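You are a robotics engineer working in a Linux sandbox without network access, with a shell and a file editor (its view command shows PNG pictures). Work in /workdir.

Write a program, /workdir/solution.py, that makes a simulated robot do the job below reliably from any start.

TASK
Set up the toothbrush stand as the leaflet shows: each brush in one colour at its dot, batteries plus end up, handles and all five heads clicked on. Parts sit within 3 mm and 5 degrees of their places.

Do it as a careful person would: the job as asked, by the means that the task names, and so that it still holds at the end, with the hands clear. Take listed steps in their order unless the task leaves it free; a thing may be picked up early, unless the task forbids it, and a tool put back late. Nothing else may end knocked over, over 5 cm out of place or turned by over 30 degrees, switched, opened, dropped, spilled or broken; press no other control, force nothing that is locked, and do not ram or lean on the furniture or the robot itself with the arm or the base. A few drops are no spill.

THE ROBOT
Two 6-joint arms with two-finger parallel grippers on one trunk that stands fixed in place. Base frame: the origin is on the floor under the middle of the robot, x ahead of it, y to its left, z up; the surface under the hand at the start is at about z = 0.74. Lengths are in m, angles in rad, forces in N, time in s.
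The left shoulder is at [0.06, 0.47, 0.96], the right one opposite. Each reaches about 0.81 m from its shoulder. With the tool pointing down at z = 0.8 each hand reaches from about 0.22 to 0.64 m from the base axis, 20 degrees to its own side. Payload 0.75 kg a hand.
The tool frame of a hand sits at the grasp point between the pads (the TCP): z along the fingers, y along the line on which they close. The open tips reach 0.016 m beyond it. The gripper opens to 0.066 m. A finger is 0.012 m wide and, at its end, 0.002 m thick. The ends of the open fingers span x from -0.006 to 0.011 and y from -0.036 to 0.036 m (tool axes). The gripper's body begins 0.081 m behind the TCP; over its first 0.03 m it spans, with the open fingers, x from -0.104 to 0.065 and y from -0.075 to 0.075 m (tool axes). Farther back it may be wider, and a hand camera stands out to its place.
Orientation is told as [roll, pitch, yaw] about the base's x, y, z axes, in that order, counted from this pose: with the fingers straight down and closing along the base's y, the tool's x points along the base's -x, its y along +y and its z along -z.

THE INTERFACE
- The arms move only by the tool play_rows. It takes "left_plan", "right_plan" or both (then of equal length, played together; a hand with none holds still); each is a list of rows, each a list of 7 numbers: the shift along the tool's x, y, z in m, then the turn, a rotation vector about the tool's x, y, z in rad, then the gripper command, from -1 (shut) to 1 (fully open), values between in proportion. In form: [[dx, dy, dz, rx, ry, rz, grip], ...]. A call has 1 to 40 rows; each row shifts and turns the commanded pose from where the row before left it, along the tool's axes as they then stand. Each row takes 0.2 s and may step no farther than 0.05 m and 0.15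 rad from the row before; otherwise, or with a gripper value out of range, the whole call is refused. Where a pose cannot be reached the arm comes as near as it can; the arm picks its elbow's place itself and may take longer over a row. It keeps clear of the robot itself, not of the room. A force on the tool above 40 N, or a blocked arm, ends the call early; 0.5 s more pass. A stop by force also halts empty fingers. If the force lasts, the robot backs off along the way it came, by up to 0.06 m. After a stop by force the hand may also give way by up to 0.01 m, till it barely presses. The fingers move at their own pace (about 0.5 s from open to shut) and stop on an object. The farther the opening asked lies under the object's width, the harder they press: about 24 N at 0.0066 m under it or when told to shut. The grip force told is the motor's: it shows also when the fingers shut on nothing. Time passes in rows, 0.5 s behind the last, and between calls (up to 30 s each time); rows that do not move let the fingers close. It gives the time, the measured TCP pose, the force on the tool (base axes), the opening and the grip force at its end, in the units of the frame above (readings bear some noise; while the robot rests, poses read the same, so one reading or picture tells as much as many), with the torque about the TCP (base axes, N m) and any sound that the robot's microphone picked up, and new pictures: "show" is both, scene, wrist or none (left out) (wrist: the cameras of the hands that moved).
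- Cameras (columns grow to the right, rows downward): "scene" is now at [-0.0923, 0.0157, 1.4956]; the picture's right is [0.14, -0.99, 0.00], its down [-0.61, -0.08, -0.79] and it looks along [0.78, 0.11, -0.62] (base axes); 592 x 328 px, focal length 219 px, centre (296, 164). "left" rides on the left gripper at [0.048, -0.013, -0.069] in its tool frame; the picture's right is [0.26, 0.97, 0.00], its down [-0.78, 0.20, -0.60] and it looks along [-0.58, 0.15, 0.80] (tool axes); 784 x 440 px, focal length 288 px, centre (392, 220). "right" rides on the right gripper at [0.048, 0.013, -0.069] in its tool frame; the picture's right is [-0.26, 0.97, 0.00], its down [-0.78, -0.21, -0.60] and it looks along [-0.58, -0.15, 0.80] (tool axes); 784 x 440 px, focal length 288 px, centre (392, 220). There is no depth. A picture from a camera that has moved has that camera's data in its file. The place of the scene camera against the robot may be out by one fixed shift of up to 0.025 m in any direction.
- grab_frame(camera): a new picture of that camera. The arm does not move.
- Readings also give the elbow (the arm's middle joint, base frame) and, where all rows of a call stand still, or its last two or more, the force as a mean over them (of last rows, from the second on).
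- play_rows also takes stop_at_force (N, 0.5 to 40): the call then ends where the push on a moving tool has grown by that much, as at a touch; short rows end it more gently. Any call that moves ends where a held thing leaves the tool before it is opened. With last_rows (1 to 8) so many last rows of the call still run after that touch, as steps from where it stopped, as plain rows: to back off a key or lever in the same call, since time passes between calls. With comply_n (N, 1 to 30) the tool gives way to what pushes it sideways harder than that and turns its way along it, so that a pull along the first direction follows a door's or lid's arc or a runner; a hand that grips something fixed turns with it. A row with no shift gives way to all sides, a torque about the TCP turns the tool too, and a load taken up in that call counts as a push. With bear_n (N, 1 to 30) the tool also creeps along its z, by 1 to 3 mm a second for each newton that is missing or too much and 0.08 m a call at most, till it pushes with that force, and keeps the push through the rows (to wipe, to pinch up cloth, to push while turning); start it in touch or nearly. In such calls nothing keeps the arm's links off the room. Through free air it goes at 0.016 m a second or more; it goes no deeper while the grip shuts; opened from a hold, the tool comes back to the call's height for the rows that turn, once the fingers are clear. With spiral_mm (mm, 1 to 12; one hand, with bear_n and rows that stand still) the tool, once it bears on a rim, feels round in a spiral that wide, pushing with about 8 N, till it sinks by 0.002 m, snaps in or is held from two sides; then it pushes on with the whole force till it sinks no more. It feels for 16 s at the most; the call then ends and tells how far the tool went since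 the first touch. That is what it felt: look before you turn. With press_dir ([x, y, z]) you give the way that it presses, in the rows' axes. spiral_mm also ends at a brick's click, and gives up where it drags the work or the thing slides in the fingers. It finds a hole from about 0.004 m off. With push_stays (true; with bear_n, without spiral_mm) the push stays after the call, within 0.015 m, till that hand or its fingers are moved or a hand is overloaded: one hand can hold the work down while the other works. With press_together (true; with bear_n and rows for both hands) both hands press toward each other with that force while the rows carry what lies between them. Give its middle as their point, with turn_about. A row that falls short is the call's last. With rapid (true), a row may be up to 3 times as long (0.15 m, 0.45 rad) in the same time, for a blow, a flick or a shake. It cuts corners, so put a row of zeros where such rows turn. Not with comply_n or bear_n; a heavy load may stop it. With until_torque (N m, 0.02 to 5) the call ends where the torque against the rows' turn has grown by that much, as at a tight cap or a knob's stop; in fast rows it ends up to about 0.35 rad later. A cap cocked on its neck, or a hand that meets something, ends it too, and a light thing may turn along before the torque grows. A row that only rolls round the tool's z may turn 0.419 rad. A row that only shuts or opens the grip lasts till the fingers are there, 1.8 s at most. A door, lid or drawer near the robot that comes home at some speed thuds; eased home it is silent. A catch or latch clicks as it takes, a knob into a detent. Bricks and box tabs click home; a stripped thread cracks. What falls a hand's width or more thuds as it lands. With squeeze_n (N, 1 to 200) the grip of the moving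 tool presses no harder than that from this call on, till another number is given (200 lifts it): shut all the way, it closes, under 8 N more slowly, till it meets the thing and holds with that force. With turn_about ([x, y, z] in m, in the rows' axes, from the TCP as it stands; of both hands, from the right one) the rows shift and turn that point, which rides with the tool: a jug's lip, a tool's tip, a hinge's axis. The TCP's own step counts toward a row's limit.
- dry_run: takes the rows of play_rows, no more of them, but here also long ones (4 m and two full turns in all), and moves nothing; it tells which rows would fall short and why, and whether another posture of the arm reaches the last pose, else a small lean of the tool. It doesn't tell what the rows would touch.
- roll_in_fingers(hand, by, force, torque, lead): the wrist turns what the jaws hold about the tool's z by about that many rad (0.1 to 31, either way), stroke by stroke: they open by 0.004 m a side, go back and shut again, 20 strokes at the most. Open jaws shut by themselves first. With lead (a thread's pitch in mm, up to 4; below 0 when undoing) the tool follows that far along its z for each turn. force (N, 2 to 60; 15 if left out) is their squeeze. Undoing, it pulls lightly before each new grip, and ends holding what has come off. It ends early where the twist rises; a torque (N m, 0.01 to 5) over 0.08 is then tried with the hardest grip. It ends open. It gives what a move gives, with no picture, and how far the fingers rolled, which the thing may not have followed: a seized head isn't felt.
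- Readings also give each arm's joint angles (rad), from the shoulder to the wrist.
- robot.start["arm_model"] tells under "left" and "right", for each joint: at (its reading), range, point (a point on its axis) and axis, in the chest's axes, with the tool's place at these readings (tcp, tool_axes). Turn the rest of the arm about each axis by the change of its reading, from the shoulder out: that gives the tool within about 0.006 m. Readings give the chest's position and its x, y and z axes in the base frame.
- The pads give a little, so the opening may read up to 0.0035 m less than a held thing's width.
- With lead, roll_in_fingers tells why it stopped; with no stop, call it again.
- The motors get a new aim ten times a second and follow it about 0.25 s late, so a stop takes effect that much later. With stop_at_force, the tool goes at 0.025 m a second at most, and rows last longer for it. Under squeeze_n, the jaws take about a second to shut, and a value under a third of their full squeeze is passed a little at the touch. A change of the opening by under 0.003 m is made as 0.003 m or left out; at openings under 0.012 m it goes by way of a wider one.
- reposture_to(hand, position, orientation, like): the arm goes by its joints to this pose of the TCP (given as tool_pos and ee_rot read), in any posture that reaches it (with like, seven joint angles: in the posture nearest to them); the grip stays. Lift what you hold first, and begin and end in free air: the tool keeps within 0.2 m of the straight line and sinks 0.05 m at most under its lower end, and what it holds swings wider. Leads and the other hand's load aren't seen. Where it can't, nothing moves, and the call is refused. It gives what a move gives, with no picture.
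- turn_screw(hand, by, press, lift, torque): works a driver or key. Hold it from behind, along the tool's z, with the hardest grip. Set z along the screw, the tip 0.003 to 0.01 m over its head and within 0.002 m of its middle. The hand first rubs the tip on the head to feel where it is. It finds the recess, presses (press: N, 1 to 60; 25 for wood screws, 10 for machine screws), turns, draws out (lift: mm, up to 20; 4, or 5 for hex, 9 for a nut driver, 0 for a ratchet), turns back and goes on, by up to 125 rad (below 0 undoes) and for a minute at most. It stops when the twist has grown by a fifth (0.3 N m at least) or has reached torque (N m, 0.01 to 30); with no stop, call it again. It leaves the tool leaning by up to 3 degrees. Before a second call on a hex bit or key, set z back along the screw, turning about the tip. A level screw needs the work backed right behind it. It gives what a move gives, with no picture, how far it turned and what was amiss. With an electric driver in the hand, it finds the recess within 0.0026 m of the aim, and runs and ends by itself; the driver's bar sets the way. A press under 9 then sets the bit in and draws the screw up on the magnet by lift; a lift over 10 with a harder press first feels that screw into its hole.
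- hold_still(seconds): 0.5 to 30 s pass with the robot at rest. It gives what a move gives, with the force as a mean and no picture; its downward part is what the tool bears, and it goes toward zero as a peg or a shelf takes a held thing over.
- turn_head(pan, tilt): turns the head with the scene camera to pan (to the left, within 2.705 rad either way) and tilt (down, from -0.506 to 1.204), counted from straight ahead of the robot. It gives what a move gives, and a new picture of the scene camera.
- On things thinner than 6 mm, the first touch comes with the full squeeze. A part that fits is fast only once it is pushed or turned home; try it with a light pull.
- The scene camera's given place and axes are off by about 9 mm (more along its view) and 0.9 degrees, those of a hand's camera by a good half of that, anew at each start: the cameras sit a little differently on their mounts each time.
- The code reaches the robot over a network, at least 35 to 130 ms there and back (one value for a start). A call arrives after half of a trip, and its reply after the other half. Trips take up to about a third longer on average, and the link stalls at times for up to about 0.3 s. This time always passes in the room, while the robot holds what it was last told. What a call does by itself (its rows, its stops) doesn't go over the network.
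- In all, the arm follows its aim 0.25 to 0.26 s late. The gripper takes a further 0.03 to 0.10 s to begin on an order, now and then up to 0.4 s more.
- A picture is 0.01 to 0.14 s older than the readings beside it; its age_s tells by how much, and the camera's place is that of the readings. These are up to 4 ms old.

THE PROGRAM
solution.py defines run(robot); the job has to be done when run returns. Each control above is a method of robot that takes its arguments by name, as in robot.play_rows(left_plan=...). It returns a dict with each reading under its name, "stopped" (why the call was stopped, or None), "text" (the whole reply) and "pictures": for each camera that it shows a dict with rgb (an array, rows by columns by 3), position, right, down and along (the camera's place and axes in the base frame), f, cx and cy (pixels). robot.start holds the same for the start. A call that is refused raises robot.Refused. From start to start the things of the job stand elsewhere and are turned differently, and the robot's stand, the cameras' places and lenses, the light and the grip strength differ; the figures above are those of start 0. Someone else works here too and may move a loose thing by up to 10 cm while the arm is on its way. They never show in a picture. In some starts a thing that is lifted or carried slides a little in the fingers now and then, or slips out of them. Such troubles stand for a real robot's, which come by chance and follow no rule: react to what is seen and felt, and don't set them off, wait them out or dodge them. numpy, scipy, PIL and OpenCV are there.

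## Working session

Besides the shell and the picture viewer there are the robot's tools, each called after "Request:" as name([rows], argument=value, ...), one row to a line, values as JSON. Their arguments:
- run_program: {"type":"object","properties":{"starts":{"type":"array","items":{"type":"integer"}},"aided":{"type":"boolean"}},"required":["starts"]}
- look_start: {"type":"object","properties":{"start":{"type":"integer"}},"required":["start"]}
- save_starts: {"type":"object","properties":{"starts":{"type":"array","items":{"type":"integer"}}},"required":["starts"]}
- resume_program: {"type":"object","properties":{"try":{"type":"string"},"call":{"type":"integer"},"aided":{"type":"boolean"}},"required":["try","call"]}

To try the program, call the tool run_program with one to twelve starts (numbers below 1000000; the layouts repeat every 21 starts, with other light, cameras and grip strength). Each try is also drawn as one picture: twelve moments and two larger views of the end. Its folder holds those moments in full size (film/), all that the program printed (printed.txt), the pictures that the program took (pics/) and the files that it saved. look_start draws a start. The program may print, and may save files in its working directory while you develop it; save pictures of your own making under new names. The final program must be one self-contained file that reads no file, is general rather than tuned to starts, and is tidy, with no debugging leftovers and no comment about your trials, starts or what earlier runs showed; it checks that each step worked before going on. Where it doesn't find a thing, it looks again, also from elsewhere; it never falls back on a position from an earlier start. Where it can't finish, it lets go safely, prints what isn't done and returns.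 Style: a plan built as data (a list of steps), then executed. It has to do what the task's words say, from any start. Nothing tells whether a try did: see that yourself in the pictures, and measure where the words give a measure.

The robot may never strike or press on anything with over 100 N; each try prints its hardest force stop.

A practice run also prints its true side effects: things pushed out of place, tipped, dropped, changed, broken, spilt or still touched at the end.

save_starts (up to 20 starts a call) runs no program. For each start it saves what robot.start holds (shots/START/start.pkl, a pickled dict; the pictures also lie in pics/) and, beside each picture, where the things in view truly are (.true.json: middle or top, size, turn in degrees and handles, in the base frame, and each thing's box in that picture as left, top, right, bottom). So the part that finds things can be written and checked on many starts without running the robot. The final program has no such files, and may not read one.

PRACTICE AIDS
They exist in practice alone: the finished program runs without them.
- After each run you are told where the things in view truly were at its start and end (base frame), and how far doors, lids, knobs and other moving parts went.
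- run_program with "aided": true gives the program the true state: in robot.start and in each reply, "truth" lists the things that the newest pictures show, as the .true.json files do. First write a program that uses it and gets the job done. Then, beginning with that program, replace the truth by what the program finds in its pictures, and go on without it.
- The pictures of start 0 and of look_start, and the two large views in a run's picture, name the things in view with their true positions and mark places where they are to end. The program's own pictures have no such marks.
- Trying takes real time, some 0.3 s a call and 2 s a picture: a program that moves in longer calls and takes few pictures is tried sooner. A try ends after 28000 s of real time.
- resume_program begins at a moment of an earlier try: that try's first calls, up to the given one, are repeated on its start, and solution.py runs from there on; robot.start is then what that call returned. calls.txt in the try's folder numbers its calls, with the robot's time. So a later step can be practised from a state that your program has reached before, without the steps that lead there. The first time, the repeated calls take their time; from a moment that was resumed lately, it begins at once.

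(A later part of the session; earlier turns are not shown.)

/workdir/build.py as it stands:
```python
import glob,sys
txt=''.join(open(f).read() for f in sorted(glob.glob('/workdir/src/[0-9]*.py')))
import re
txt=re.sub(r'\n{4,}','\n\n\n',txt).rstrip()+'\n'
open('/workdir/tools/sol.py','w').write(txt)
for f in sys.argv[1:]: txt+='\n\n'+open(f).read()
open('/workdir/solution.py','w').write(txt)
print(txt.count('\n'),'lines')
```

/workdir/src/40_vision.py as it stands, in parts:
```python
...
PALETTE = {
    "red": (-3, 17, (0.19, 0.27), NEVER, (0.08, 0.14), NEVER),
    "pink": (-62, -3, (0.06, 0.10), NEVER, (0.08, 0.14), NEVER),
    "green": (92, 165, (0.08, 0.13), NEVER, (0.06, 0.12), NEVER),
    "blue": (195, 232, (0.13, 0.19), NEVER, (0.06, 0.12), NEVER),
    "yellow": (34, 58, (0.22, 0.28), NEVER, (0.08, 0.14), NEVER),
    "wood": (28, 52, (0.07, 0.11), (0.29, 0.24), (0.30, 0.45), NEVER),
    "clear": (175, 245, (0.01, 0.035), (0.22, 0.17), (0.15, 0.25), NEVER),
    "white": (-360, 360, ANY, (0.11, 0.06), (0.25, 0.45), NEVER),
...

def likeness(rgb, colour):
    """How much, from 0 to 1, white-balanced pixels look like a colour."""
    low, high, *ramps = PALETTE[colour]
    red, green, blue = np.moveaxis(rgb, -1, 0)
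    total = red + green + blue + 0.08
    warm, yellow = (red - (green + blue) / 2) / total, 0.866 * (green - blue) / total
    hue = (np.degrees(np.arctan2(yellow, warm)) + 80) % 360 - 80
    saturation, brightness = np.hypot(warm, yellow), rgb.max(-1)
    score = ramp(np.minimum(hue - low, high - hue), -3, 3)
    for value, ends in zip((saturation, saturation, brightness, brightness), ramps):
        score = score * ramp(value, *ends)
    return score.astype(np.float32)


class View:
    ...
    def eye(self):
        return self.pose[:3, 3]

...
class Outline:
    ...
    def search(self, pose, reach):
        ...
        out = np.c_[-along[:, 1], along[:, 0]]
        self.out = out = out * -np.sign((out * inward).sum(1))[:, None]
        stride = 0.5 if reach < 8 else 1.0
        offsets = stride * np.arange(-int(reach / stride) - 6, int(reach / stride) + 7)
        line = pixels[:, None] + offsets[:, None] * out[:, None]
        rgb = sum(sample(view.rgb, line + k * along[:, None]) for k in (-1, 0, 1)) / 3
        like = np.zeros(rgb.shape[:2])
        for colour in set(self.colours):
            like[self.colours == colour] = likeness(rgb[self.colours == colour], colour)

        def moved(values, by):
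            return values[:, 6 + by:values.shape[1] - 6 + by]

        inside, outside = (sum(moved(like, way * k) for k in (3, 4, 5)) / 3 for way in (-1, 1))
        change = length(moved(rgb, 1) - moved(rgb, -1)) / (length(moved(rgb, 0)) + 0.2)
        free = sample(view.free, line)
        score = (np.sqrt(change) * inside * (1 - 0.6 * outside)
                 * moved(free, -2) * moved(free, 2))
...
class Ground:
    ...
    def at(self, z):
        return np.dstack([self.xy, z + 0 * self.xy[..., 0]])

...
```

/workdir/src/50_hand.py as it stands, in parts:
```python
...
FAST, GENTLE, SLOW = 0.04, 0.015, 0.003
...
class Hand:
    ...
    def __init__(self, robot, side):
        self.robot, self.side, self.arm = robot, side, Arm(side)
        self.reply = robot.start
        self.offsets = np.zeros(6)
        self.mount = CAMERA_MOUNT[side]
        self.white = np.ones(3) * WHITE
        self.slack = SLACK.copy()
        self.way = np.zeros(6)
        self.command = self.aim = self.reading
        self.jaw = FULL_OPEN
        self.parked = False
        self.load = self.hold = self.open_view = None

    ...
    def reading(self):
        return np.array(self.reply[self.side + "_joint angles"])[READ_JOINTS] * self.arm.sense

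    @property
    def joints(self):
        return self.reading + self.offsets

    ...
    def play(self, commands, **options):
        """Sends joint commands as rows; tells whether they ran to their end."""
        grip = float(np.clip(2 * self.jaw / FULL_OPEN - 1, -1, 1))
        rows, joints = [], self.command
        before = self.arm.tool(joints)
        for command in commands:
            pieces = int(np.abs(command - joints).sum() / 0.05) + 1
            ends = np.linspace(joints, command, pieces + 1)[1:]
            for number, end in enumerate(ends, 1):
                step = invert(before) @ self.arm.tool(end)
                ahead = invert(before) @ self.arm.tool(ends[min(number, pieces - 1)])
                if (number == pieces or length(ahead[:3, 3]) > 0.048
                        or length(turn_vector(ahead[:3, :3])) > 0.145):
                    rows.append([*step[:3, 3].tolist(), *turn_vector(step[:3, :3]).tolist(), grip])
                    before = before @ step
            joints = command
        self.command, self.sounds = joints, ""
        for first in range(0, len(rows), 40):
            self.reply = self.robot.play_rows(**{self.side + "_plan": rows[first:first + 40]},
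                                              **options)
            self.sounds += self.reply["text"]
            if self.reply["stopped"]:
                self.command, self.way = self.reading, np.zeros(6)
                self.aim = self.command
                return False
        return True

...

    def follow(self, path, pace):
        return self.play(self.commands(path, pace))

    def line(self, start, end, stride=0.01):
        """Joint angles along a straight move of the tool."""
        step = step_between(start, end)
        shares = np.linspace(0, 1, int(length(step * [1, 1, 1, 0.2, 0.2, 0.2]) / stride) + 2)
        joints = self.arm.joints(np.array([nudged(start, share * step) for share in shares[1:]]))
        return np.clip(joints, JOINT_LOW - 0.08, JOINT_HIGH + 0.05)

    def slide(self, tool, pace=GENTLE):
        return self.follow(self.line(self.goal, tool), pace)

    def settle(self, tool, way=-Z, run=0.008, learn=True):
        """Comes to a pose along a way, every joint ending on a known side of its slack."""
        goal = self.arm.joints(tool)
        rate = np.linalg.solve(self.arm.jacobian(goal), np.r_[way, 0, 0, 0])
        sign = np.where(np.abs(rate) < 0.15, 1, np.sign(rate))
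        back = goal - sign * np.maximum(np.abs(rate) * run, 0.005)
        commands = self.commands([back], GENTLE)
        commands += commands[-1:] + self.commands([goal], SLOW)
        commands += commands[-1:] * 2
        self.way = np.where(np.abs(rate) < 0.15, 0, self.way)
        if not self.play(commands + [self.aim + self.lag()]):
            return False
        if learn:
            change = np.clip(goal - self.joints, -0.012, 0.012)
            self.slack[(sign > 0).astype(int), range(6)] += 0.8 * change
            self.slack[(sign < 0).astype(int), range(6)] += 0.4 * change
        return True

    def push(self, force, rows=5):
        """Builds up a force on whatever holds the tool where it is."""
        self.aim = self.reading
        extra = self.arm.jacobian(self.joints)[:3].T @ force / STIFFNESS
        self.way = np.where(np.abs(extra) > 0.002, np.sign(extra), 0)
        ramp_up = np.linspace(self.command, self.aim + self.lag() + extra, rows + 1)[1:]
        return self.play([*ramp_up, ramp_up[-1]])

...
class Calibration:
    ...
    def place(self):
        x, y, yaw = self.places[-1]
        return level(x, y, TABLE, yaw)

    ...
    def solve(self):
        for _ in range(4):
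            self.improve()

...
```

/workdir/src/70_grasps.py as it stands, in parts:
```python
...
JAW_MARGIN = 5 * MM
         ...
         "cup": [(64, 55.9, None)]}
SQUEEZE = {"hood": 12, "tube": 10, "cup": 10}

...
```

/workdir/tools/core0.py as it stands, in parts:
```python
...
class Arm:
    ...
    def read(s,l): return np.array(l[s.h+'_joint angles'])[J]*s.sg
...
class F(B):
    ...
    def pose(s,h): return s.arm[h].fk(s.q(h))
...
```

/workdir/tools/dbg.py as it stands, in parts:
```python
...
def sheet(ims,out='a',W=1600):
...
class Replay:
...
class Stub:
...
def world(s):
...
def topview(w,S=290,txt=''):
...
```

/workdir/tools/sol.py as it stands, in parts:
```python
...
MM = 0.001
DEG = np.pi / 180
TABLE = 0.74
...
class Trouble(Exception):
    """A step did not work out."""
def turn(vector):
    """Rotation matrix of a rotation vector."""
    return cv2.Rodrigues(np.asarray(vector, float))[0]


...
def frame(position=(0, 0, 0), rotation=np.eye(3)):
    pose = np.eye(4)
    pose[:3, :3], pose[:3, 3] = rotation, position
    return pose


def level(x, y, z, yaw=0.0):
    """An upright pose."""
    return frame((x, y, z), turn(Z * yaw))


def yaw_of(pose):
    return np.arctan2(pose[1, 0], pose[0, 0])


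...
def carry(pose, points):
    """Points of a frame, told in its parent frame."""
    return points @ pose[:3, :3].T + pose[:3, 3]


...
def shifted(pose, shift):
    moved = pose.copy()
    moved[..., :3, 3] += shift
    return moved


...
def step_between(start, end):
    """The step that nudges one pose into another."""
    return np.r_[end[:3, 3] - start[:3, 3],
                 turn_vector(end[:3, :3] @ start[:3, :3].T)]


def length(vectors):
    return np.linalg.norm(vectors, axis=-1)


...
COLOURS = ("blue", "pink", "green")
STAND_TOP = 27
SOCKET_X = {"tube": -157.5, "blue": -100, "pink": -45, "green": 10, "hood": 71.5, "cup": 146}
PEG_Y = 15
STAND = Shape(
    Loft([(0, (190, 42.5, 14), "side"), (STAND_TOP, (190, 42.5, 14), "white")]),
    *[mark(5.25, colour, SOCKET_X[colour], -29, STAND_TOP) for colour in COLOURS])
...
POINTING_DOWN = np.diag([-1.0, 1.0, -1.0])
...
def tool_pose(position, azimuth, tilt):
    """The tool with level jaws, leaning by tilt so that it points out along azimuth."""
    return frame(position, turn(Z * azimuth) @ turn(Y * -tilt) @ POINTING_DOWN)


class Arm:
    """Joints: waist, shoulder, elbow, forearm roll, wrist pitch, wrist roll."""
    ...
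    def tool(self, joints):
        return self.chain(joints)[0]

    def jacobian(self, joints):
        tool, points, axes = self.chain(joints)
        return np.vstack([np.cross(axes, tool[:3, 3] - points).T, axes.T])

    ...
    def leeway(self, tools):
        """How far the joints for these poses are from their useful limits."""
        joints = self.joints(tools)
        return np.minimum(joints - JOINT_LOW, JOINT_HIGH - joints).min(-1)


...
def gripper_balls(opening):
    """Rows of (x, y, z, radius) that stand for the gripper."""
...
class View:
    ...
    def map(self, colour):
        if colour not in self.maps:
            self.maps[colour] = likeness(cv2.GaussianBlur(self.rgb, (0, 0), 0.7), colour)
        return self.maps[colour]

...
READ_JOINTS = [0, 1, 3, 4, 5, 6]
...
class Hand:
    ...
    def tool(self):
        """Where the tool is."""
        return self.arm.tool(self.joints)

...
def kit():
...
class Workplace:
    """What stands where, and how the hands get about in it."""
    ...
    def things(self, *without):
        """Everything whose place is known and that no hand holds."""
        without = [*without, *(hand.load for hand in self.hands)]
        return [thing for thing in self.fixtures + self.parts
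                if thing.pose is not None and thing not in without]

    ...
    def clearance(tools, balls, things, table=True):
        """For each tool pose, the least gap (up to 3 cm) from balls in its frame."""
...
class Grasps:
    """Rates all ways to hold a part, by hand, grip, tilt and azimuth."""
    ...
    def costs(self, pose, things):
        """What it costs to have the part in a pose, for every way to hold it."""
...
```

Request:
run_program(starts=[2], aided=true)

```text
start 2: the program ran to its end; ended at 535 s after 300 calls; force stops 0; side effects: none; picture: runs/016_start2/film.png
truly, at the start (base frame, m): toothbrush stand middle [0.533, 0.236, 0.759], turned -91.0 degrees; blue battery case middle [0.7, 0.397, 0.762], turned 162.0 degrees; battery middle [0.487, 0.656, 0.765], turned 27.0 degrees; blue marker ring middle [0.392, -0.198, 0.764], turned 93.0 degrees; pink battery case middle [0.416, 0.373, 0.762], turned 43.0 degrees; battery middle [0.666, 0.232, 0.765], turned -161.0 degrees; pink marker ring middle [0.386, -0.086, 0.764], turned 93.0 degrees; battery middle [0.66, 0.186, 0.765], turned -25.0 degrees; green marker ring middle [0.389, -0.142, 0.764], turned 93.0 degrees; dust hood middle [0.569, -0.011, 0.782], turned -142.0 degrees; rinsing cup middle [0.325, 0.229, 0.781], turned -55.0 degrees; toothpaste tube middle [0.47, 0.002, 0.801], turned 95.0 degrees; blue brush handle middle [0.557, 0.473, 0.8], turned -89.0 degrees; pink brush handle middle [0.556, 0.585, 0.8], turned -89.0 degrees; green brush handle middle [0.556, 0.529, 0.8], turned -89.0 degrees; brush head middle [0.439, -0.059, 0.788], turned -87.0 degrees
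truly, at the end (base frame, m): toothbrush stand middle [0.533, 0.236, 0.759], turned -91.0 degrees; blue battery case middle [0.7, 0.397, 0.762], turned 162.0 degrees; battery middle [0.487, 0.656, 0.765], turned 27.0 degrees; pink battery case middle [0.416, 0.373, 0.762], turned 43.0 degrees; battery middle [0.666, 0.232, 0.765], turned -161.0 degrees; pink marker ring middle [0.386, -0.086, 0.764], turned 93.0 degrees; green battery case middle [0.644, 0.514, 0.762], turned 78.0 degrees; battery middle [0.66, 0.186, 0.765], turned -25.0 degrees; green marker ring middle [0.389, -0.142, 0.764], turned 93.0 degrees; dust hood middle [0.569, -0.011, 0.782], turned -142.0 degrees; rinsing cup middle [0.325, 0.229, 0.781], turned -55.0 degrees; toothpaste tube middle [0.47, 0.002, 0.801], turned 95.0 degrees; blue brush handle middle [0.557, 0.473, 0.8], turned -89.0 degrees; pink brush handle middle [0.556, 0.585, 0.8], turned -89.0 degrees; green brush handle middle [0.556, 0.529, 0.8], turned -89.0 degrees; brush head middle [0.439, -0.059, 0.788], turned -87.0 degrees
left (0.005, 0.004, 2, 2, 0) sd [0.68 0.41 1.09] q [1.32 1.09 3.72 1.37 4.79 2.15] down [-0.01 -0.34 -5.7 ] [0.3  0.5  0.79]
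left (0.012, 0.008, 4, 2, 0) sd [0.65 0.57 0.52] q [1.25 1.44 2.74 0.98 1.78 1.88] down [-0.24 -0.19 -6.59] [0.37 0.49 0.7 ]
left (0.02, 0.012, 6, 2, 0) sd [0.55 0.2  0.74] q [0.73 2.64 3.6  1.92 2.75 2.84] down [ 0.06 -0.21 -5.8 ] [0.19 0.42 1.03]
left (0.02, 0.012, 6, 0, 1) sd [0.4  0.58 0.52] q [0.81 1.27 2.35 1.51 2.29 1.89] down [ 0.1  -0.17 -8.71] [0.33 0.41 0.72]
left (0.02, 0.012, 12, 2, 0) sd [0.48 0.74 0.6 ] q [1.09 2.48 4.86 1.69 3.13 2.24] down [ 0.01 -0.3  -5.47] [0.28 0.3  0.88]
left (0.035, 0.02, 8, 1, 0) sd [0.48 0.52 0.68] q [1.41 2.51 3.26 1.7  2.02 2.61] down [ 0.06 -0.16 -6.65] [0.34 0.27 0.71]
[ 1.  1.  1.  1. -1. -1.] [[ -3.79 -32.03 -20.02  -3.77  -3.45  -2.85]
 [  1.41  -7.05  -5.04   1.47   6.27   3.08]]
right (0.005, 0.004, 2, 2, 0) sd [0.67 0.4  1.65] q [0.88 2.96 4.55 1.07 5.12 2.53] down [ 0.19  0.61 -4.31] [0.25 0.56 1.14]
right (0.012, 0.008, 4, 2, 0) sd [0.72 0.55 1.07] q [1.2  2.26 6.17 3.15 3.74 3.34] down [-0.2  -0.19 -6.69] [0.45 0.7  2.09]
right (0.02, 0.012, 6, 2, 0) sd [0.46 0.4  1.  ] q [1.14 2.11 3.28 3.46 2.19 2.29] down [ 0.01  0.32 -6.21] [0.38 0.49 1.45]
right (0.02, 0.012, 6, 0, 1) sd [0.41 0.48 0.87] q [1.2  1.31 1.93 2.7  2.6  2.67] down [ 0.64  0.7  -6.88] [0.44 0.55 1.74]
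right (0.02, 0.012, 12, 2, 0) sd [0.59 0.55 1.48] q [1.81 2.11 5.37 2.15 4.66 2.31] down [ 0.29  0.19 -4.79] [0.46 0.65 1.92]
right (0.035, 0.02, 8, 1, 0) sd [0.51 0.47 1.01] q [0.76 1.73 3.47 1.84 2.53 2.27] down [ 0.12  0.4  -5.04] [0.28 0.21 1.62]
[ 1.  1.  1. -1. -1.  1.] [[ -2.67 -32.8  -20.15  -4.53  -5.06  -3.61]
 [  3.66  -8.59  -5.29   2.23   5.47   1.78]]
```

View /workdir/runs/015_start2/film.png

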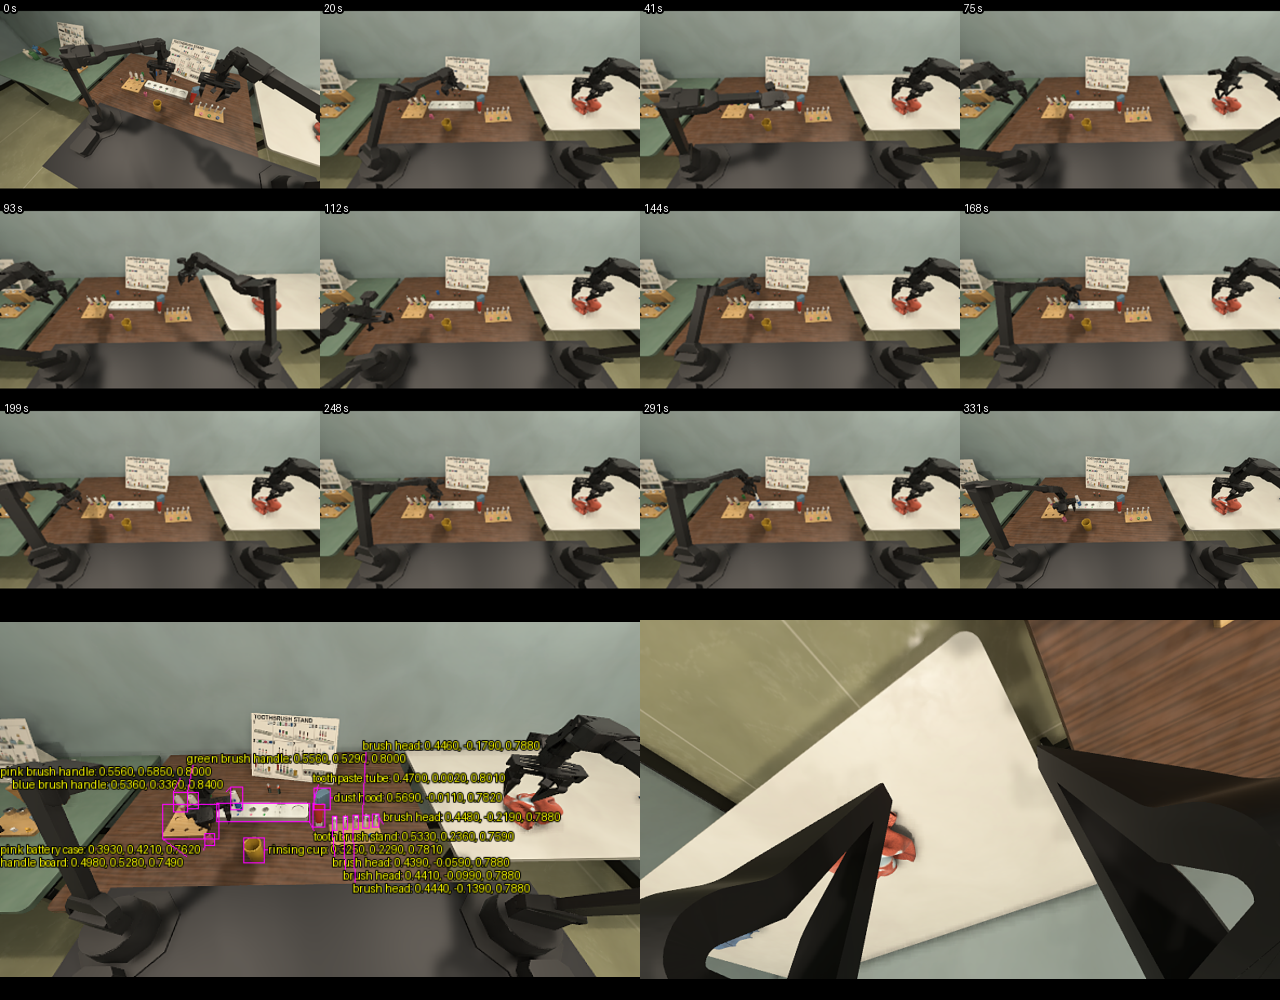

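```bash
cd /workdir/tools; python - <<'E'
from dbg import *
r=Replay('015_start2');E=[]
for c in r.calls:
    if 'left_tool_pos' in c[2]:
      for s in('left','right'):
        a=Arm(s);q=np.array(c[2][s+'_joint angles'])[READ_JOINTS]*a.sense;T=a.tool(q);R=Rotation.from_euler('xyz',c[2][s+'_ee_rot']).as_matrix()@POINTING_DOWN
        E.append(np.r_[s=='left',step_between(T,frame(c[2][s+'_tool_pos'],R))*1e3,np.array(c[2]['chest position'])*1e3-[0,0,960]])
E=np.array(E)
for k in(1,0):print(E[E[:,0]==k].mean(0),E[E[:,0]==k].std(0))
print(E[E[:,0]==1][150:165])
E
```

```text
[ 1.    0.08  0.    0.09 -0.49 -0.34  0.87 -0.03 -0.11 -0.1 ] [0.   0.26 0.3  0.35 0.91 1.2  1.06 0.08 0.05 0.01]
[ 0.   -0.07  0.16 -0.12 -0.11 -1.06 -1.35 -0.03 -0.11 -0.1 ] [0.   0.17 0.19 0.21 0.5  0.81 0.75 0.08 0.05 0.01]
[[ 1.   -0.49 -0.28 -0.38 -1.67  2.04 -0.8  -0.   -0.1  -0.1 ]
 [ 1.    0.39 -0.39  0.3  -1.62 -1.92  0.61 -0.   -0.1  -0.1 ]
 [ 1.    0.27 -0.26  0.5  -1.42 -0.13  0.34 -0.   -0.1  -0.1 ]
 [ 1.    0.36  0.28  0.4   0.47 -2.41  0.81 -0.   -0.1  -0.1 ]
 [ 1.    0.36  0.64  0.09 -0.   -0.79  2.05 -0.   -0.1  -0.1 ]
 [ 1.    0.33  0.63  0.28 -0.12  0.16  1.55 -0.   -0.1  -0.1 ]
 [ 1.    0.11  0.63  0.05 -1.08 -0.69  1.31 -0.   -0.1  -0.1 ]
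 [ 1.    0.17  0.6   0.72  0.62 -0.77  1.82 -0.   -0.1  -0.1 ]
 [ 1.    0.52  0.53  0.72 -0.06 -0.19  0.77 -0.   -0.1  -0.1 ]
 [ 1.    0.16 -0.31  0.42 -0.06 -0.19 -1.23 -0.   -0.1  -0.1 ]
 [ 1.   -0.35 -0.08 -0.66 -1.77  2.47  0.27 -0.1  -0.1  -0.1 ]
 [ 1.    0.25 -0.05  0.5  -0.6  -1.79  0.52 -0.1  -0.2  -0.1 ]
 [ 1.    0.3  -0.12  0.63 -0.8  -0.78  0.56 -0.2  -0.2  -0.1 ]
 [ 1.    0.12 -0.04  0.44 -0.86 -0.55  1.73 -0.2  -0.2  -0.1 ]
 [ 1.    0.13  0.   -0.23  0.84 -0.34  0.31 -0.3  -0.2  -0.1 ]]
```

```bash
cd /workdir/tools; cat > t14.py <<'E'
from dbg import *
import sys
w=Workplace(Stub(0));P={}
for p in w.parts:P.setdefault(p.name,[]).append(p)
seq=[]
for kind,z in[('case',10),('battery',18),('handle',46),('ring',128),('head',135)]:
    for i,c in enumerate(COLOURS):seq.append(((P.get(c+' '+kind) or P[kind][i:])[0],level(SOCKET_X[c]*MM,0,z*MM)))
seq+=[(P['head'][3],level(.0715,.015,.022)),(P['head'][4],level(.0715,-.015,.022)),(P['hood'][0],level(.0715,0,.022)),(P['tube'][0],level(-.1575,0,.013)),(P['cup'][0],level(.146,0,.019))]
G={p:Grasps(w,p) for p,_ in seq}
def rate(S,crit=(0,2,6,8,10,12,13,14,15,16,17,18,19)):
    w.stand.pose=S;out=[]
    for p in w.parts:p.pose=None
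    for i,(p,L) in enumerate(seq):
        if i in crit:
            c=G[p].costs(S@L,w.things(p)).reshape(2,-1).min(1);out.append(c)
            if c.min()>9:return np.array(out)
        p.pose=S@L
    return np.array(out)
if __name__=='__main__':
  res={}
  for yaw in map(int,sys.argv[1:]):
    print('yaw',yaw)
    for x in(.54,.5,.46,.42,.38):
        row=[]
        for y in(.2,.12,.04,-.04,-.12):
            o=rate(level(x,y,TABLE,yaw*DEG));res[(x,y,yaw)]=o;m=o.min(1)
            row.append(f'  no{len(o):<2}   ' if m.max()>9 else f'{m.max():.1f} {"LR"[int(o[:4,0].max()>3)]}{int((o[4:10,1]>3).sum())}   ')
        print(f' {x:.2f}',*row,flush=True)
  pickle.dump(res,open(f'/tmp/rate{sys.argv[1]}.pkl','wb'))
E
export OMP_NUM_THREADS=1; (timeout 560 python t14.py -90 -120 -150 180 150 120 > /tmp/o1 2>&1 & timeout 560 python t14.py -60 -30 0 30 60 90 >/tmp/o2 2>&1; wait; paste /tmp/o1 /tmp/o2 | expand -t 66)
```

```text
yaw -90                                                           yaw -60
 0.54 0.5 L6    0.6 L3    0.9 L1    0.8 L0    0.9 R0               0.54 0.7 L6    2.4 L3    0.9 L0    0.8 L0    0.8 R0   
 0.50 0.5 L5    0.5 L3    0.7 L0    0.6 L0    0.7 R0               0.50 0.5 L6    1.2 L1    0.7 L0    0.8 L0    1.0 R0   
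 0.46 0.5 L4    0.5 L1    0.6 L0    0.5 L0    0.6 L0               0.46 0.5 L5    0.6 L0    0.8 L0    0.8 L0    1.3 R0   
 0.42 0.5 L3    0.5 L1    0.5 L0    0.5 L0    0.5 L0               0.42 0.5 L3    0.5 L0    0.8 L0    0.9 L0    1.7 L0   
 0.38 0.5 L3    0.5 L0    0.5 L0    0.5 L0    0.5 L0               0.38 0.5 L3    0.5 L0    0.7 L0    1.0 L0    2.0 L0   
yaw -120                                                          yaw -30
 0.54 1.0 L6    0.8 L3    0.9 L1    1.1 L0    1.4 R0               0.54   no11      no10      no13    1.8 L0    0.8 R0   
 0.50 1.2 L4    0.8 L3    0.7 L1    0.9 L0    0.9 R0               0.50   no11    2.1 L1    1.6 L0    0.7 L0    0.5 R0   
 0.46 1.4 L4    0.8 L1    0.6 L0    0.7 L0    0.7 L0               0.46 0.6 L6    0.9 L0    0.7 L0    0.8 L0    0.5 L0   
 0.42 1.4 L3    0.7 L1    0.5 L0    0.6 L0    0.6 L0               0.42 0.5 L3    0.6 L0    0.8 L0    0.8 L0    0.6 L0   
 0.38 1.0 L3    0.5 L1    0.5 L0    0.5 L0    0.5 L0               0.38 0.5 L1    0.5 L0    0.7 L0    0.9 L0    0.7 L0   
yaw -150                                                          yaw 0
 0.54 1.0 L6    1.2 L3    2.0 L1      no12      no12               0.54 1.4 L6    3.0 L3      no11      no11    2.4 R0   
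 0.50 0.7 L5    0.9 L3    1.0 L1    2.0 L0      no12               0.50 0.9 L5    1.2 L2      no13      no13    0.7 R0   
 0.46 1.1 L5    1.2 L1    0.7 L0    1.1 L0      no12               0.46 0.8 L3    0.8 L1    1.5 L0    1.5 L0    0.5 L0   
 0.42 1.8 L4    0.6 L1    0.6 L0    0.8 L0    1.4 L0               0.42 0.5 L3    0.8 L1    0.5 L0    0.5 L0    0.5 L0   
 0.38 2.0 L4    0.5 L0    0.5 L0    0.7 L0    1.0 L0               0.38 0.5 L2    0.5 L0    0.5 L0    0.5 L0    0.5 L0   
yaw 180                                                           yaw 30
 0.54   no12      no12      no12      no12      no12               0.54 0.8 L5    0.8 L3    1.8 L2      no13      no9    
 0.50   no12      no12      no12      no12      no12               0.50 0.8 L5    0.8 L3    0.8 L2    1.6 L1    2.1 R0   
 0.46 1.6 L5    2.2 L1      no12      no12    2.2 R0               0.46 0.5 L4    1.0 L2    1.1 L1    1.0 L0    0.9 L0   
 0.42 0.8 L4    1.2 L0    2.1 L0    2.1 L0    1.2 R0               0.42 0.5 L3    1.2 L2    1.3 L1    0.8 L0    0.6 L0   
 0.38 0.5 L1    0.7 L0    1.1 L0    1.1 L0    0.7 L0               0.38 0.5 L3    0.8 L1    0.9 L0    0.7 L0    0.5 L0   
yaw 150                                                           yaw 60
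 0.54   no12      no12      no12    2.0 R0    1.3 R0               0.54 1.6 L5    2.0 L3    1.4 L2    1.3 R1    4.7 R1   
 0.50   no12      no12    2.0 L0    1.0 R0    0.9 R0               0.50 1.4 L3    1.6 L3    2.0 L2    0.9 L1    1.9 R1   
 0.46   no12      no12    1.1 L0    0.7 R0    0.9 R0               0.46 0.9 L3    1.1 L3    2.0 L2    1.1 L1    1.4 R0   
 0.42   no12    1.4 L0    0.8 L0    0.6 L0    0.6 R0               0.42 1.1 L3    0.9 L3    1.5 L2    1.2 L0    0.9 R0   
 0.38 1.8 L1    1.0 L0    0.7 L0    0.5 L0    0.5 R0               0.38 1.3 L3    1.0 L2    0.9 L1    1.1 L0    0.5 L0   
yaw 120                                                           yaw 90
 0.54   no12    1.4 L3    1.1 R1    1.0 R0    1.5 R0               0.54 1.0 L5    0.9 L3    0.8 L1    1.3 R1    1.0 R0   
 0.50   no12    0.9 L2    0.9 L0    0.9 R0    1.5 R0               0.50 0.5 L5    0.7 L2    0.8 L1    0.9 R0    0.8 R0   
 0.46 1.4 L3    0.7 L1    0.7 L0    0.6 R0    1.2 R0               0.46 0.5 L3    0.6 L2    0.6 L1    0.8 L0    0.8 R0   
 0.42 0.8 L3    0.6 L1    0.6 L0    0.5 L0    1.0 R0               0.42 0.5 L3    0.5 L2    0.5 L1    0.8 L0    0.8 R0   
 0.38 0.6 L2    0.5 L1    0.5 L0    0.5 L0    0.5 R0               0.38 0.5 L3    0.5 L1    0.5 L1    0.5 L0    0.5 R0   
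```

```bash
cd /workdir/src; python - <<'E'
s=open('40_vision.py').read()
s=s.replace('''def likeness(rgb, colour):
    """How much, from 0 to 1, white-balanced pixels look like a colour."""
    low, high, *ramps = PALETTE[colour]
''','''def likeness(rgb, colour, lenient=False):
    """How much, from 0 to 1, white-balanced pixels look like a colour.

    A lenient rating allows for glare, shade and light thrown back by other things.
    """
    low, high, *ramps = PALETTE[colour]
    if lenient:
        ramps = np.array(ramps) * [[0.5], [1.4], [0.5], [1.5]]
''')
s=s.replace('''            like[self.colours == colour] = likeness(rgb[self.colours == colour], colour)
''','''            rows = self.colours == colour
            like[rows] = 0.4 * likeness(rgb[rows], colour) + 0.6 * likeness(rgb[rows], colour, True)
''')
s=s.replace('''    "clear": (175''','''    "table": (8, 29, (0.03, 0.06), (0.3, 0.25), (0.05, 0.1), (0.95, 0.8)),
    "clear": (175''')
open('40_vision.py','w').write(s)

s=open('50_hand.py').read()
s=s.replace('''        return np.array(self.reply[self.side + "_joint angles"])[READ_JOINTS] * self.arm.sense
''','''        """The motors' angles, refined by the more finely told position of the tool."""
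        angles = np.array(self.reply[self.side + "_joint angles"])[READ_JOINTS] * self.arm.sense
        rest = self.reply[self.side + "_tool_pos"] - self.arm.tool(angles)[:3, 3]
        return angles + np.linalg.lstsq(self.arm.jacobian(angles)[:3], rest, rcond=0.05)[0]
''')
s=s.replace('''        self.command, self.sounds = joints, ""
''','''        self.command = joints
''').replace('''            self.sounds += self.reply["text"]
''','''            self.sounds += str(self.reply.get("heard", ""))
''').replace('''        self.parked = False
        self.load =''','''        self.parked, self.sounds = False, ""
        self.load =''')
a=s.index('    def settle(');b=s.index('    def push(')
s=s[:a]+'''    def learn(self, gain):
        """Mends the slack of each joint's present way by how far it missed its aim."""
        change = gain * np.clip(self.aim - self.reading, -0.012, 0.012)
        self.slack += change * (0.75 + 0.25 * np.outer((-1, 1), self.way))

    def settle(self, tool, way=-Z, tolerance=0.8 * MM, tries=3):
        """Comes to a pose along a way, every joint ending on a known side of its slack."""
        goal = self.arm.joints(tool)
        rate = np.linalg.solve(self.arm.jacobian(goal), np.r_[way, 0, 0, 0])
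        sign = np.where(np.abs(rate) < 0.15, 1, np.sign(rate))
        back = goal - sign * np.maximum(np.abs(rate) * 0.01, 0.008)
        for number in range(tries):
            commands = self.commands([back], GENTLE)
            commands += commands[-1:] + self.commands([goal], SLOW)
            if not self.play(commands + commands[-1:]):
                raise Trouble(f"the {self.side} hand was stopped: {self.reply['stopped']}")
            self.learn(0.5 if number else 0.8)
            miss = self.tool[:3, 3] - tool[:3, 3]
            if length(np.cross(miss, way)) < tolerance and abs(miss @ way) < 2.5 * MM:
                break

'''+s[b:]
s=s.replace('''        return self.follow(self.line(self.goal, tool), pace)
''','''        commands = self.commands(self.line(self.goal, tool), pace)
        return self.play(commands + commands[-1:])
''').replace('''    def follow(self, path, pace):
        return self.play(self.commands(path, pace))

''','')
s=s.replace('''        self.aim = self.reading
        extra =''','''        self.aim = self.reading
        extra =''')
open('50_hand.py','w').write(s)
E
cat > 75_plan.py <<'E'


# ----------------------------------------------------------------- the plan

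@dataclass
class Step:
    """One part onto its base (the stand, or the last part of a kind in that socket).

    Heights are in mm: z is that of the part's foot on the base; it has to come
    from higher by depth, and its fit is close over the last entry of that.
    """
    kind: str
    socket: str
    base: str
    z: float
    depth: float
    entry: float
    clicks: bool = False
    y: float = 0

    @property
    def seat(self):
        x = SOCKET_X[self.socket] if self.base == "stand" else 0
        return level(x * MM, self.y * MM, self.z * MM)


PLAN = [*(Step("case", colour, "stand", 10, 17, 17) for colour in COLOURS),
        *(Step("battery", colour, "case", 8, 36, 36) for colour in COLOURS),
        *(Step("handle", colour, "case", 36, 22, 8, clicks=True) for colour in COLOURS),
        *(Step("ring", colour, "handle", 82, 26, 7) for colour in COLOURS),
        *(Step("head", colour, "handle", 89, 19, 19, clicks=True) for colour in COLOURS),
        *(Step("head", "hood", "stand", 22, 16.5, 16.5, clicks=True, y=y) for y in (PEG_Y, -PEG_Y)),
        Step("hood", "hood", "stand", 22, 72, 5),
        Step("tube", "tube", "stand", 13, 14, 14),
        Step("cup", "cup", "stand", 19, 8, 8)]


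def finished(stand):
    """Each step's part as it will stand in the end."""
    parts, tops, result = kit(), {}, []
    for step in PLAN:
        part = next(part for part in parts if part.kind == step.kind and part.pose is None)
        part.pose = tops.get((step.base, step.socket), stand.pose) @ step.seat
        tops[step.kind, step.socket] = part.pose
        result.append(part)
    return result
E
cat > 78_slide.py <<'E'


# --------------------------------------------------------- sliding the stand

# Walls of the stand that the jaws can pinch: x, y, the tool's azimuth, width
# and how deep the fingertips go (mm and degrees).
WALLS = [(-128, 0, 90, 28.4, 8), (-17.5, 0, 90, 27.4, 8), (181.4, 0, 90, 17.2, 6),
         (146, 34.6, 0, 15.7, 6), (146, -34.6, 0, 15.7, 6)]
FRICTION_RADIUS = 0.14
STRIDE = 0.02


@dataclass
class Drag:
    """Strokes that slide the stand, each as (wall, its poses on the way)."""
    cost: float
    end: np.ndarray
    strokes: list
    swept: frozenset


def levels(places):
    """Poses on the table for rows of (x, y, yaw)."""
    poses = np.zeros((*places.shape[:-1], 4, 4)) + np.eye(4)
    cos, sin = np.cos(places[..., 2]), np.sin(places[..., 2])
    poses[..., :2, :2] = np.stack([cos, -sin, sin, cos], -1).reshape(*cos.shape, 2, 2)
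    poses[..., :2, 3], poses[..., 2, 3] = places[..., :2], TABLE
    return poses


def wall_grasps(wall):
    x, y, azimuth, _, depth = wall
    return np.array([tool_pose(np.array([x, y, STAND_TOP - depth + 2.5 * np.sin(tilt * DEG)]) * MM,
                               (azimuth + flip) * DEG, tilt * DEG) @ frame(-FINGERTIP)
                     for tilt in (12, 0, 24) for flip in (0, 180)])


class Slider:
    """Finds where the stand has to be for the hands to do all steps, and a way there."""

    def __init__(self, place):
        self.place, self.rated = place, {}
        self.grasps = {part.kind: Grasps(place, part) for part in kit()}

    def stretch(self, pose):
        """A quick measure of how far the arms have to reach with the stand in a pose."""
        far = {name: [length(carry(pose, X * x * MM)[:2] - hand.arm.shoulder[:2])
                      for hand in self.place.hands] for name, x in SOCKET_X.items()}
        over = [min(far["tube"]) - 0.58, min(far["cup"]) - 0.62, min(far["hood"]) - 0.58,
                *(far[colour][0] - 0.68 for colour in COLOURS),
                *(far[colour][1] - 0.69 for colour in COLOURS)]
        return 12 * np.maximum(over, 0).sum()

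    def trouble(self, pose):
        """What the steps would cost beyond the usual with the stand in a pose."""
        stand = self.place.stand.at(pose)
        parts, total = finished(stand), 0
        fixtures = [stand, *(thing for thing in self.place.things() if thing.kind == "leaflet")]
        for number in (18, 17, 19, 16, 12, 14, 0, 2, 6, 8, 9):
            part = parts[number]
            costs = self.grasps[part.kind].costs(part.pose, fixtures + parts[:number])
            costs = costs.reshape(2, -1).min(1)
            sources = [other.middle for other in self.place.things() if other.kind == part.kind]
            nearer = int(np.mean(sources, axis=0)[1] < 0.1) if sources else 0
            total += max(0, min(costs[nearer], costs.min() + RELAY.get(part.kind, 0.2)) - 0.6)
            if total > 9:
                break
        return total

    def strokes(self, drag):
        """The drags that are one straight pull on one wall longer."""
        things = self.place.things(self.place.stand)
        outlines = [carry(thing.pose, thing.shape.skin[thing.shape.skin[:, 2] < 0.05][::4]
                          if thing.upright else thing.shape.skin[::4]) for thing in things]
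        ways = np.array([turn(Z * angle * DEG)[:2, 0] for angle in range(0, 360, 15)])
        for wall in WALLS:
            places, path = np.tile(drag.end, (len(ways), 1)), []
            for _ in range(9):
                path.append(places)
                arm = levels(places)[:, :2, :2] @ np.array(wall[:2]) * MM
                spin = ((arm[:, 0] * ways[:, 1] - arm[:, 1] * ways[:, 0])
                        / (FRICTION_RADIUS ** 2 + (arm ** 2).sum(1)))
                places = places + STRIDE * np.c_[ways - spin[:, None] * arm[:, ::-1] * [-1, 1], spin]
            path = np.stack(path, 1)
            poses = levels(path)
            tools = poses[:, :, None] @ wall_grasps(wall)
            reached = np.array([hand.arm.leeway(tools.reshape(-1, 4, 4)).reshape(tools.shape[:3])
                                for hand in self.place.hands]) > 0.15
            fine = np.logical_and.accumulate(reached & (length(tools[..., :2, 3]) > 0.24), axis=2)
            fine = fine.any((0, 3)) & (path[..., 0] - 0.19 * np.abs(np.cos(path[..., 2])) > 0.2)
            fine &= path[..., 0] > 0.35
            hits = []
            for thing, outline in zip(things, outlines):
                local = (outline[:, :2] - path[:, :, None, :2]) @ poses[:, :, :2, :2]
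                gaps = length(np.maximum(np.abs(local) - STAND.high[:2], 0)).min(-1)
                hits.append(np.logical_or.accumulate(gaps < np.minimum(gaps[:, :1] - MM, 0.016), 1))
                if thing.kind in ("board", "leaflet"):
                    fine &= ~hits[-1]
            for way, count in zip(*np.nonzero(np.logical_and.accumulate(fine, axis=1))):
                swept = drag.swept | {thing for thing, hit in zip(things, hits) if hit[way, count]}
                if count > 1:
                    yield Drag(drag.cost + 0.25 + 0.04 * count + 0.4 * len(swept - drag.swept),
                               path[way, count], [*drag.strokes, (wall, poses[way, :count + 1])],
                               swept)

    def hold(self, stroke, things):
        """The hand and grasp that clear the things best during a stroke, with the gap."""
        wall, poses = stroke
        best, balls = (-1, None, None), gripper_balls(wall[3] * MM + 2 * JAW_MARGIN)
        for hand, grasp in itertools.product(self.place.hands, wall_grasps(wall)):
            tools = poses @ grasp
            if hand.arm.leeway(tools).min() > 0.15:
                tools = np.array([*tools, *shifted(tools[[0, -1]], Z * 0.04)])
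                gap = min(self.place.clearance(tools, balls, things, table=False).min(), 0.02)
                if gap > best[0]:
                    best = (gap, hand, grasp)
        return best

    def plan(self):
        """The best drag of up to three strokes, which may be none."""
        stand = self.place.stand
        start = Drag(0, np.r_[stand.pose[:2, 3], yaw_of(stand.pose)], [], frozenset())
        cells, fresh = {None: start}, [start]

        def promise(drag):
            return drag.cost + self.stretch(levels(drag.end))

        for _ in range(3):
            grown = {}
            for drag in (longer for drag in fresh for longer in self.strokes(drag)):
                cell = tuple(np.round(drag.end / (0.03, 0.03, 10 * DEG)))
                if cell not in cells or drag.cost < cells[cell].cost:
                    cells[cell] = grown[cell] = drag
            fresh = sorted(grown.values(), key=promise)[:120:3]
        best, rated = (self.trouble(stand.pose) - 0.3, start), 0
        for drag in sorted(cells.values(), key=promise):
            if drag.cost >= best[0]:
                continue
            fixed = [thing for thing in self.place.things(stand) if thing not in drag.swept]
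            if all(self.hold(stroke, fixed)[0] > 0.008 for stroke in drag.strokes):
                best = min(best, (drag.cost + self.trouble(levels(drag.end)), drag),
                           key=lambda choice: choice[0])
                rated += 1
                if rated > (25 if best[0] < 6 else 80):
                    break
        self.cost = best[0]
        return best[1]
E
python - <<'E'
s=open('70_grasps.py').read()
s=s.replace('''TILTS = ''','''FINGERTIP = np.array([3.7, 0, 15.7]) * MM
TILTS = ''').replace('''SQUEEZE = ''','''RELAY = {"head": 1.0, "ring": 0.6, "tube": 0.1}
SQUEEZE = ''')
open('70_grasps.py','w').write(s)
E
cd ..; python build.py; cd tools; cat > t15.py <<'E'
from dbg import *
import sys
ims=[]
for s in map(int,sys.argv[2:]):
    w=world(s);t0=time.time();S=Slider(w);d=S.plan();im=topview(w,txt=f'{s} {S.cost:.1f}')
    print(s,round(time.time()-t0),f'{S.cost:.1f} {d.cost:.1f}',d.end/[1,1,DEG],[(x[0][:2],len(x[1])-1) for x in d.strokes],[t.name for t in d.swept],flush=True)
    for k,x in enumerate(d.strokes):
        p=carry(x[1][-1],STAND.skin);cv2.polylines(im,[cv2.convexHull(np.c_[(.75-p[:,1])*290,(.9-p[:,0])*290].astype(np.int32))],True,(0,0,255) if k==len(d.strokes)-1 else (0,160,0))
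    cv2.imwrite(f'/tmp/top{s}.png',im)
E
export OMP_NUM_THREADS=1; (timeout 560 python t15.py a 0 1 2 3 4 5 6 7 8 9 > /tmp/o1 2>&1 & timeout 560 python t15.py b 10 11 12 13 14 15 16 17 18 19 >/tmp/o2 2>&1; wait; cat /tmp/o1 /tmp/o2); python -c "
from dbg import *
sheet([cv2.imread(f'/tmp/top{s}.png') for s in range(20)])"
```

```text
1817 lines
0 27 0.9 0.0 [  0.58  -0.06 -89.  ] [] []
1 62 1.0 0.6 [  0.4    0.01 196.92] [((146, -34.6), 8)] []
2 62 1.4 0.0 [  0.53   0.24 -91.  ] [] []
3 59 0.5 0.5 [   0.36   -0.05 -141.51] [((-17.5, 0), 6)] []
4 61 1.1 0.5 [   0.39    0.1  -163.82] [((146, 34.6), 7)] []
5 54 1.3 1.1 [   0.37   -0.08 -142.51] [((146, -34.6), 7), ((146, -34.6), 8)] []
6 56 0.7 0.5 [  0.39  -0.05 166.69] [((-17.5, 0), 6)] []
7 57 0.9 0.9 [  0.39   0.03 205.63] [((146, -34.6), 6), ((146, -34.6), 5)] []
8 47 0.4 0.4 [ 0.41  0.04 -1.79] [((-17.5, 0), 4)] []
9 66 0.9 0.9 [   0.38    0.04 -151.19] [((-17.5, 0), 4), ((-17.5, 0), 5)] []
10 58 1.2 1.0 [  0.39  -0.08 153.04] [((146, 34.6), 8), ((-17.5, 0), 5)] []
11 7 -0.3 0.0 [   0.41   -0.01 -128.  ] [] []
12 63 0.8 0.5 [  0.4  -0.1 173.1] [((-17.5, 0), 5)] []
13 53 0.5 0.5 [ 0.42  0.05 -0.74] [((-17.5, 0), 6)] []
14 7 0.6 0.0 [  0.53   0.04 -93.  ] [] []
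15 9 0.2 0.0 [  0.41   0.13 119.  ] [] []
16 56 1.0 0.5 [  0.39  -0.03 170.1 ] [((146, 34.6), 6)] []
17 50 0.5 0.4 [ 0.4   0.04 15.  ] [((-128, 0), 4)] []
18 58 0.5 0.5 [ 0.4   0.04 14.76] [((-128, 0), 6)] []
19 50 0.5 0.0 [  0.48   0.11 -89.  ] [] []
```

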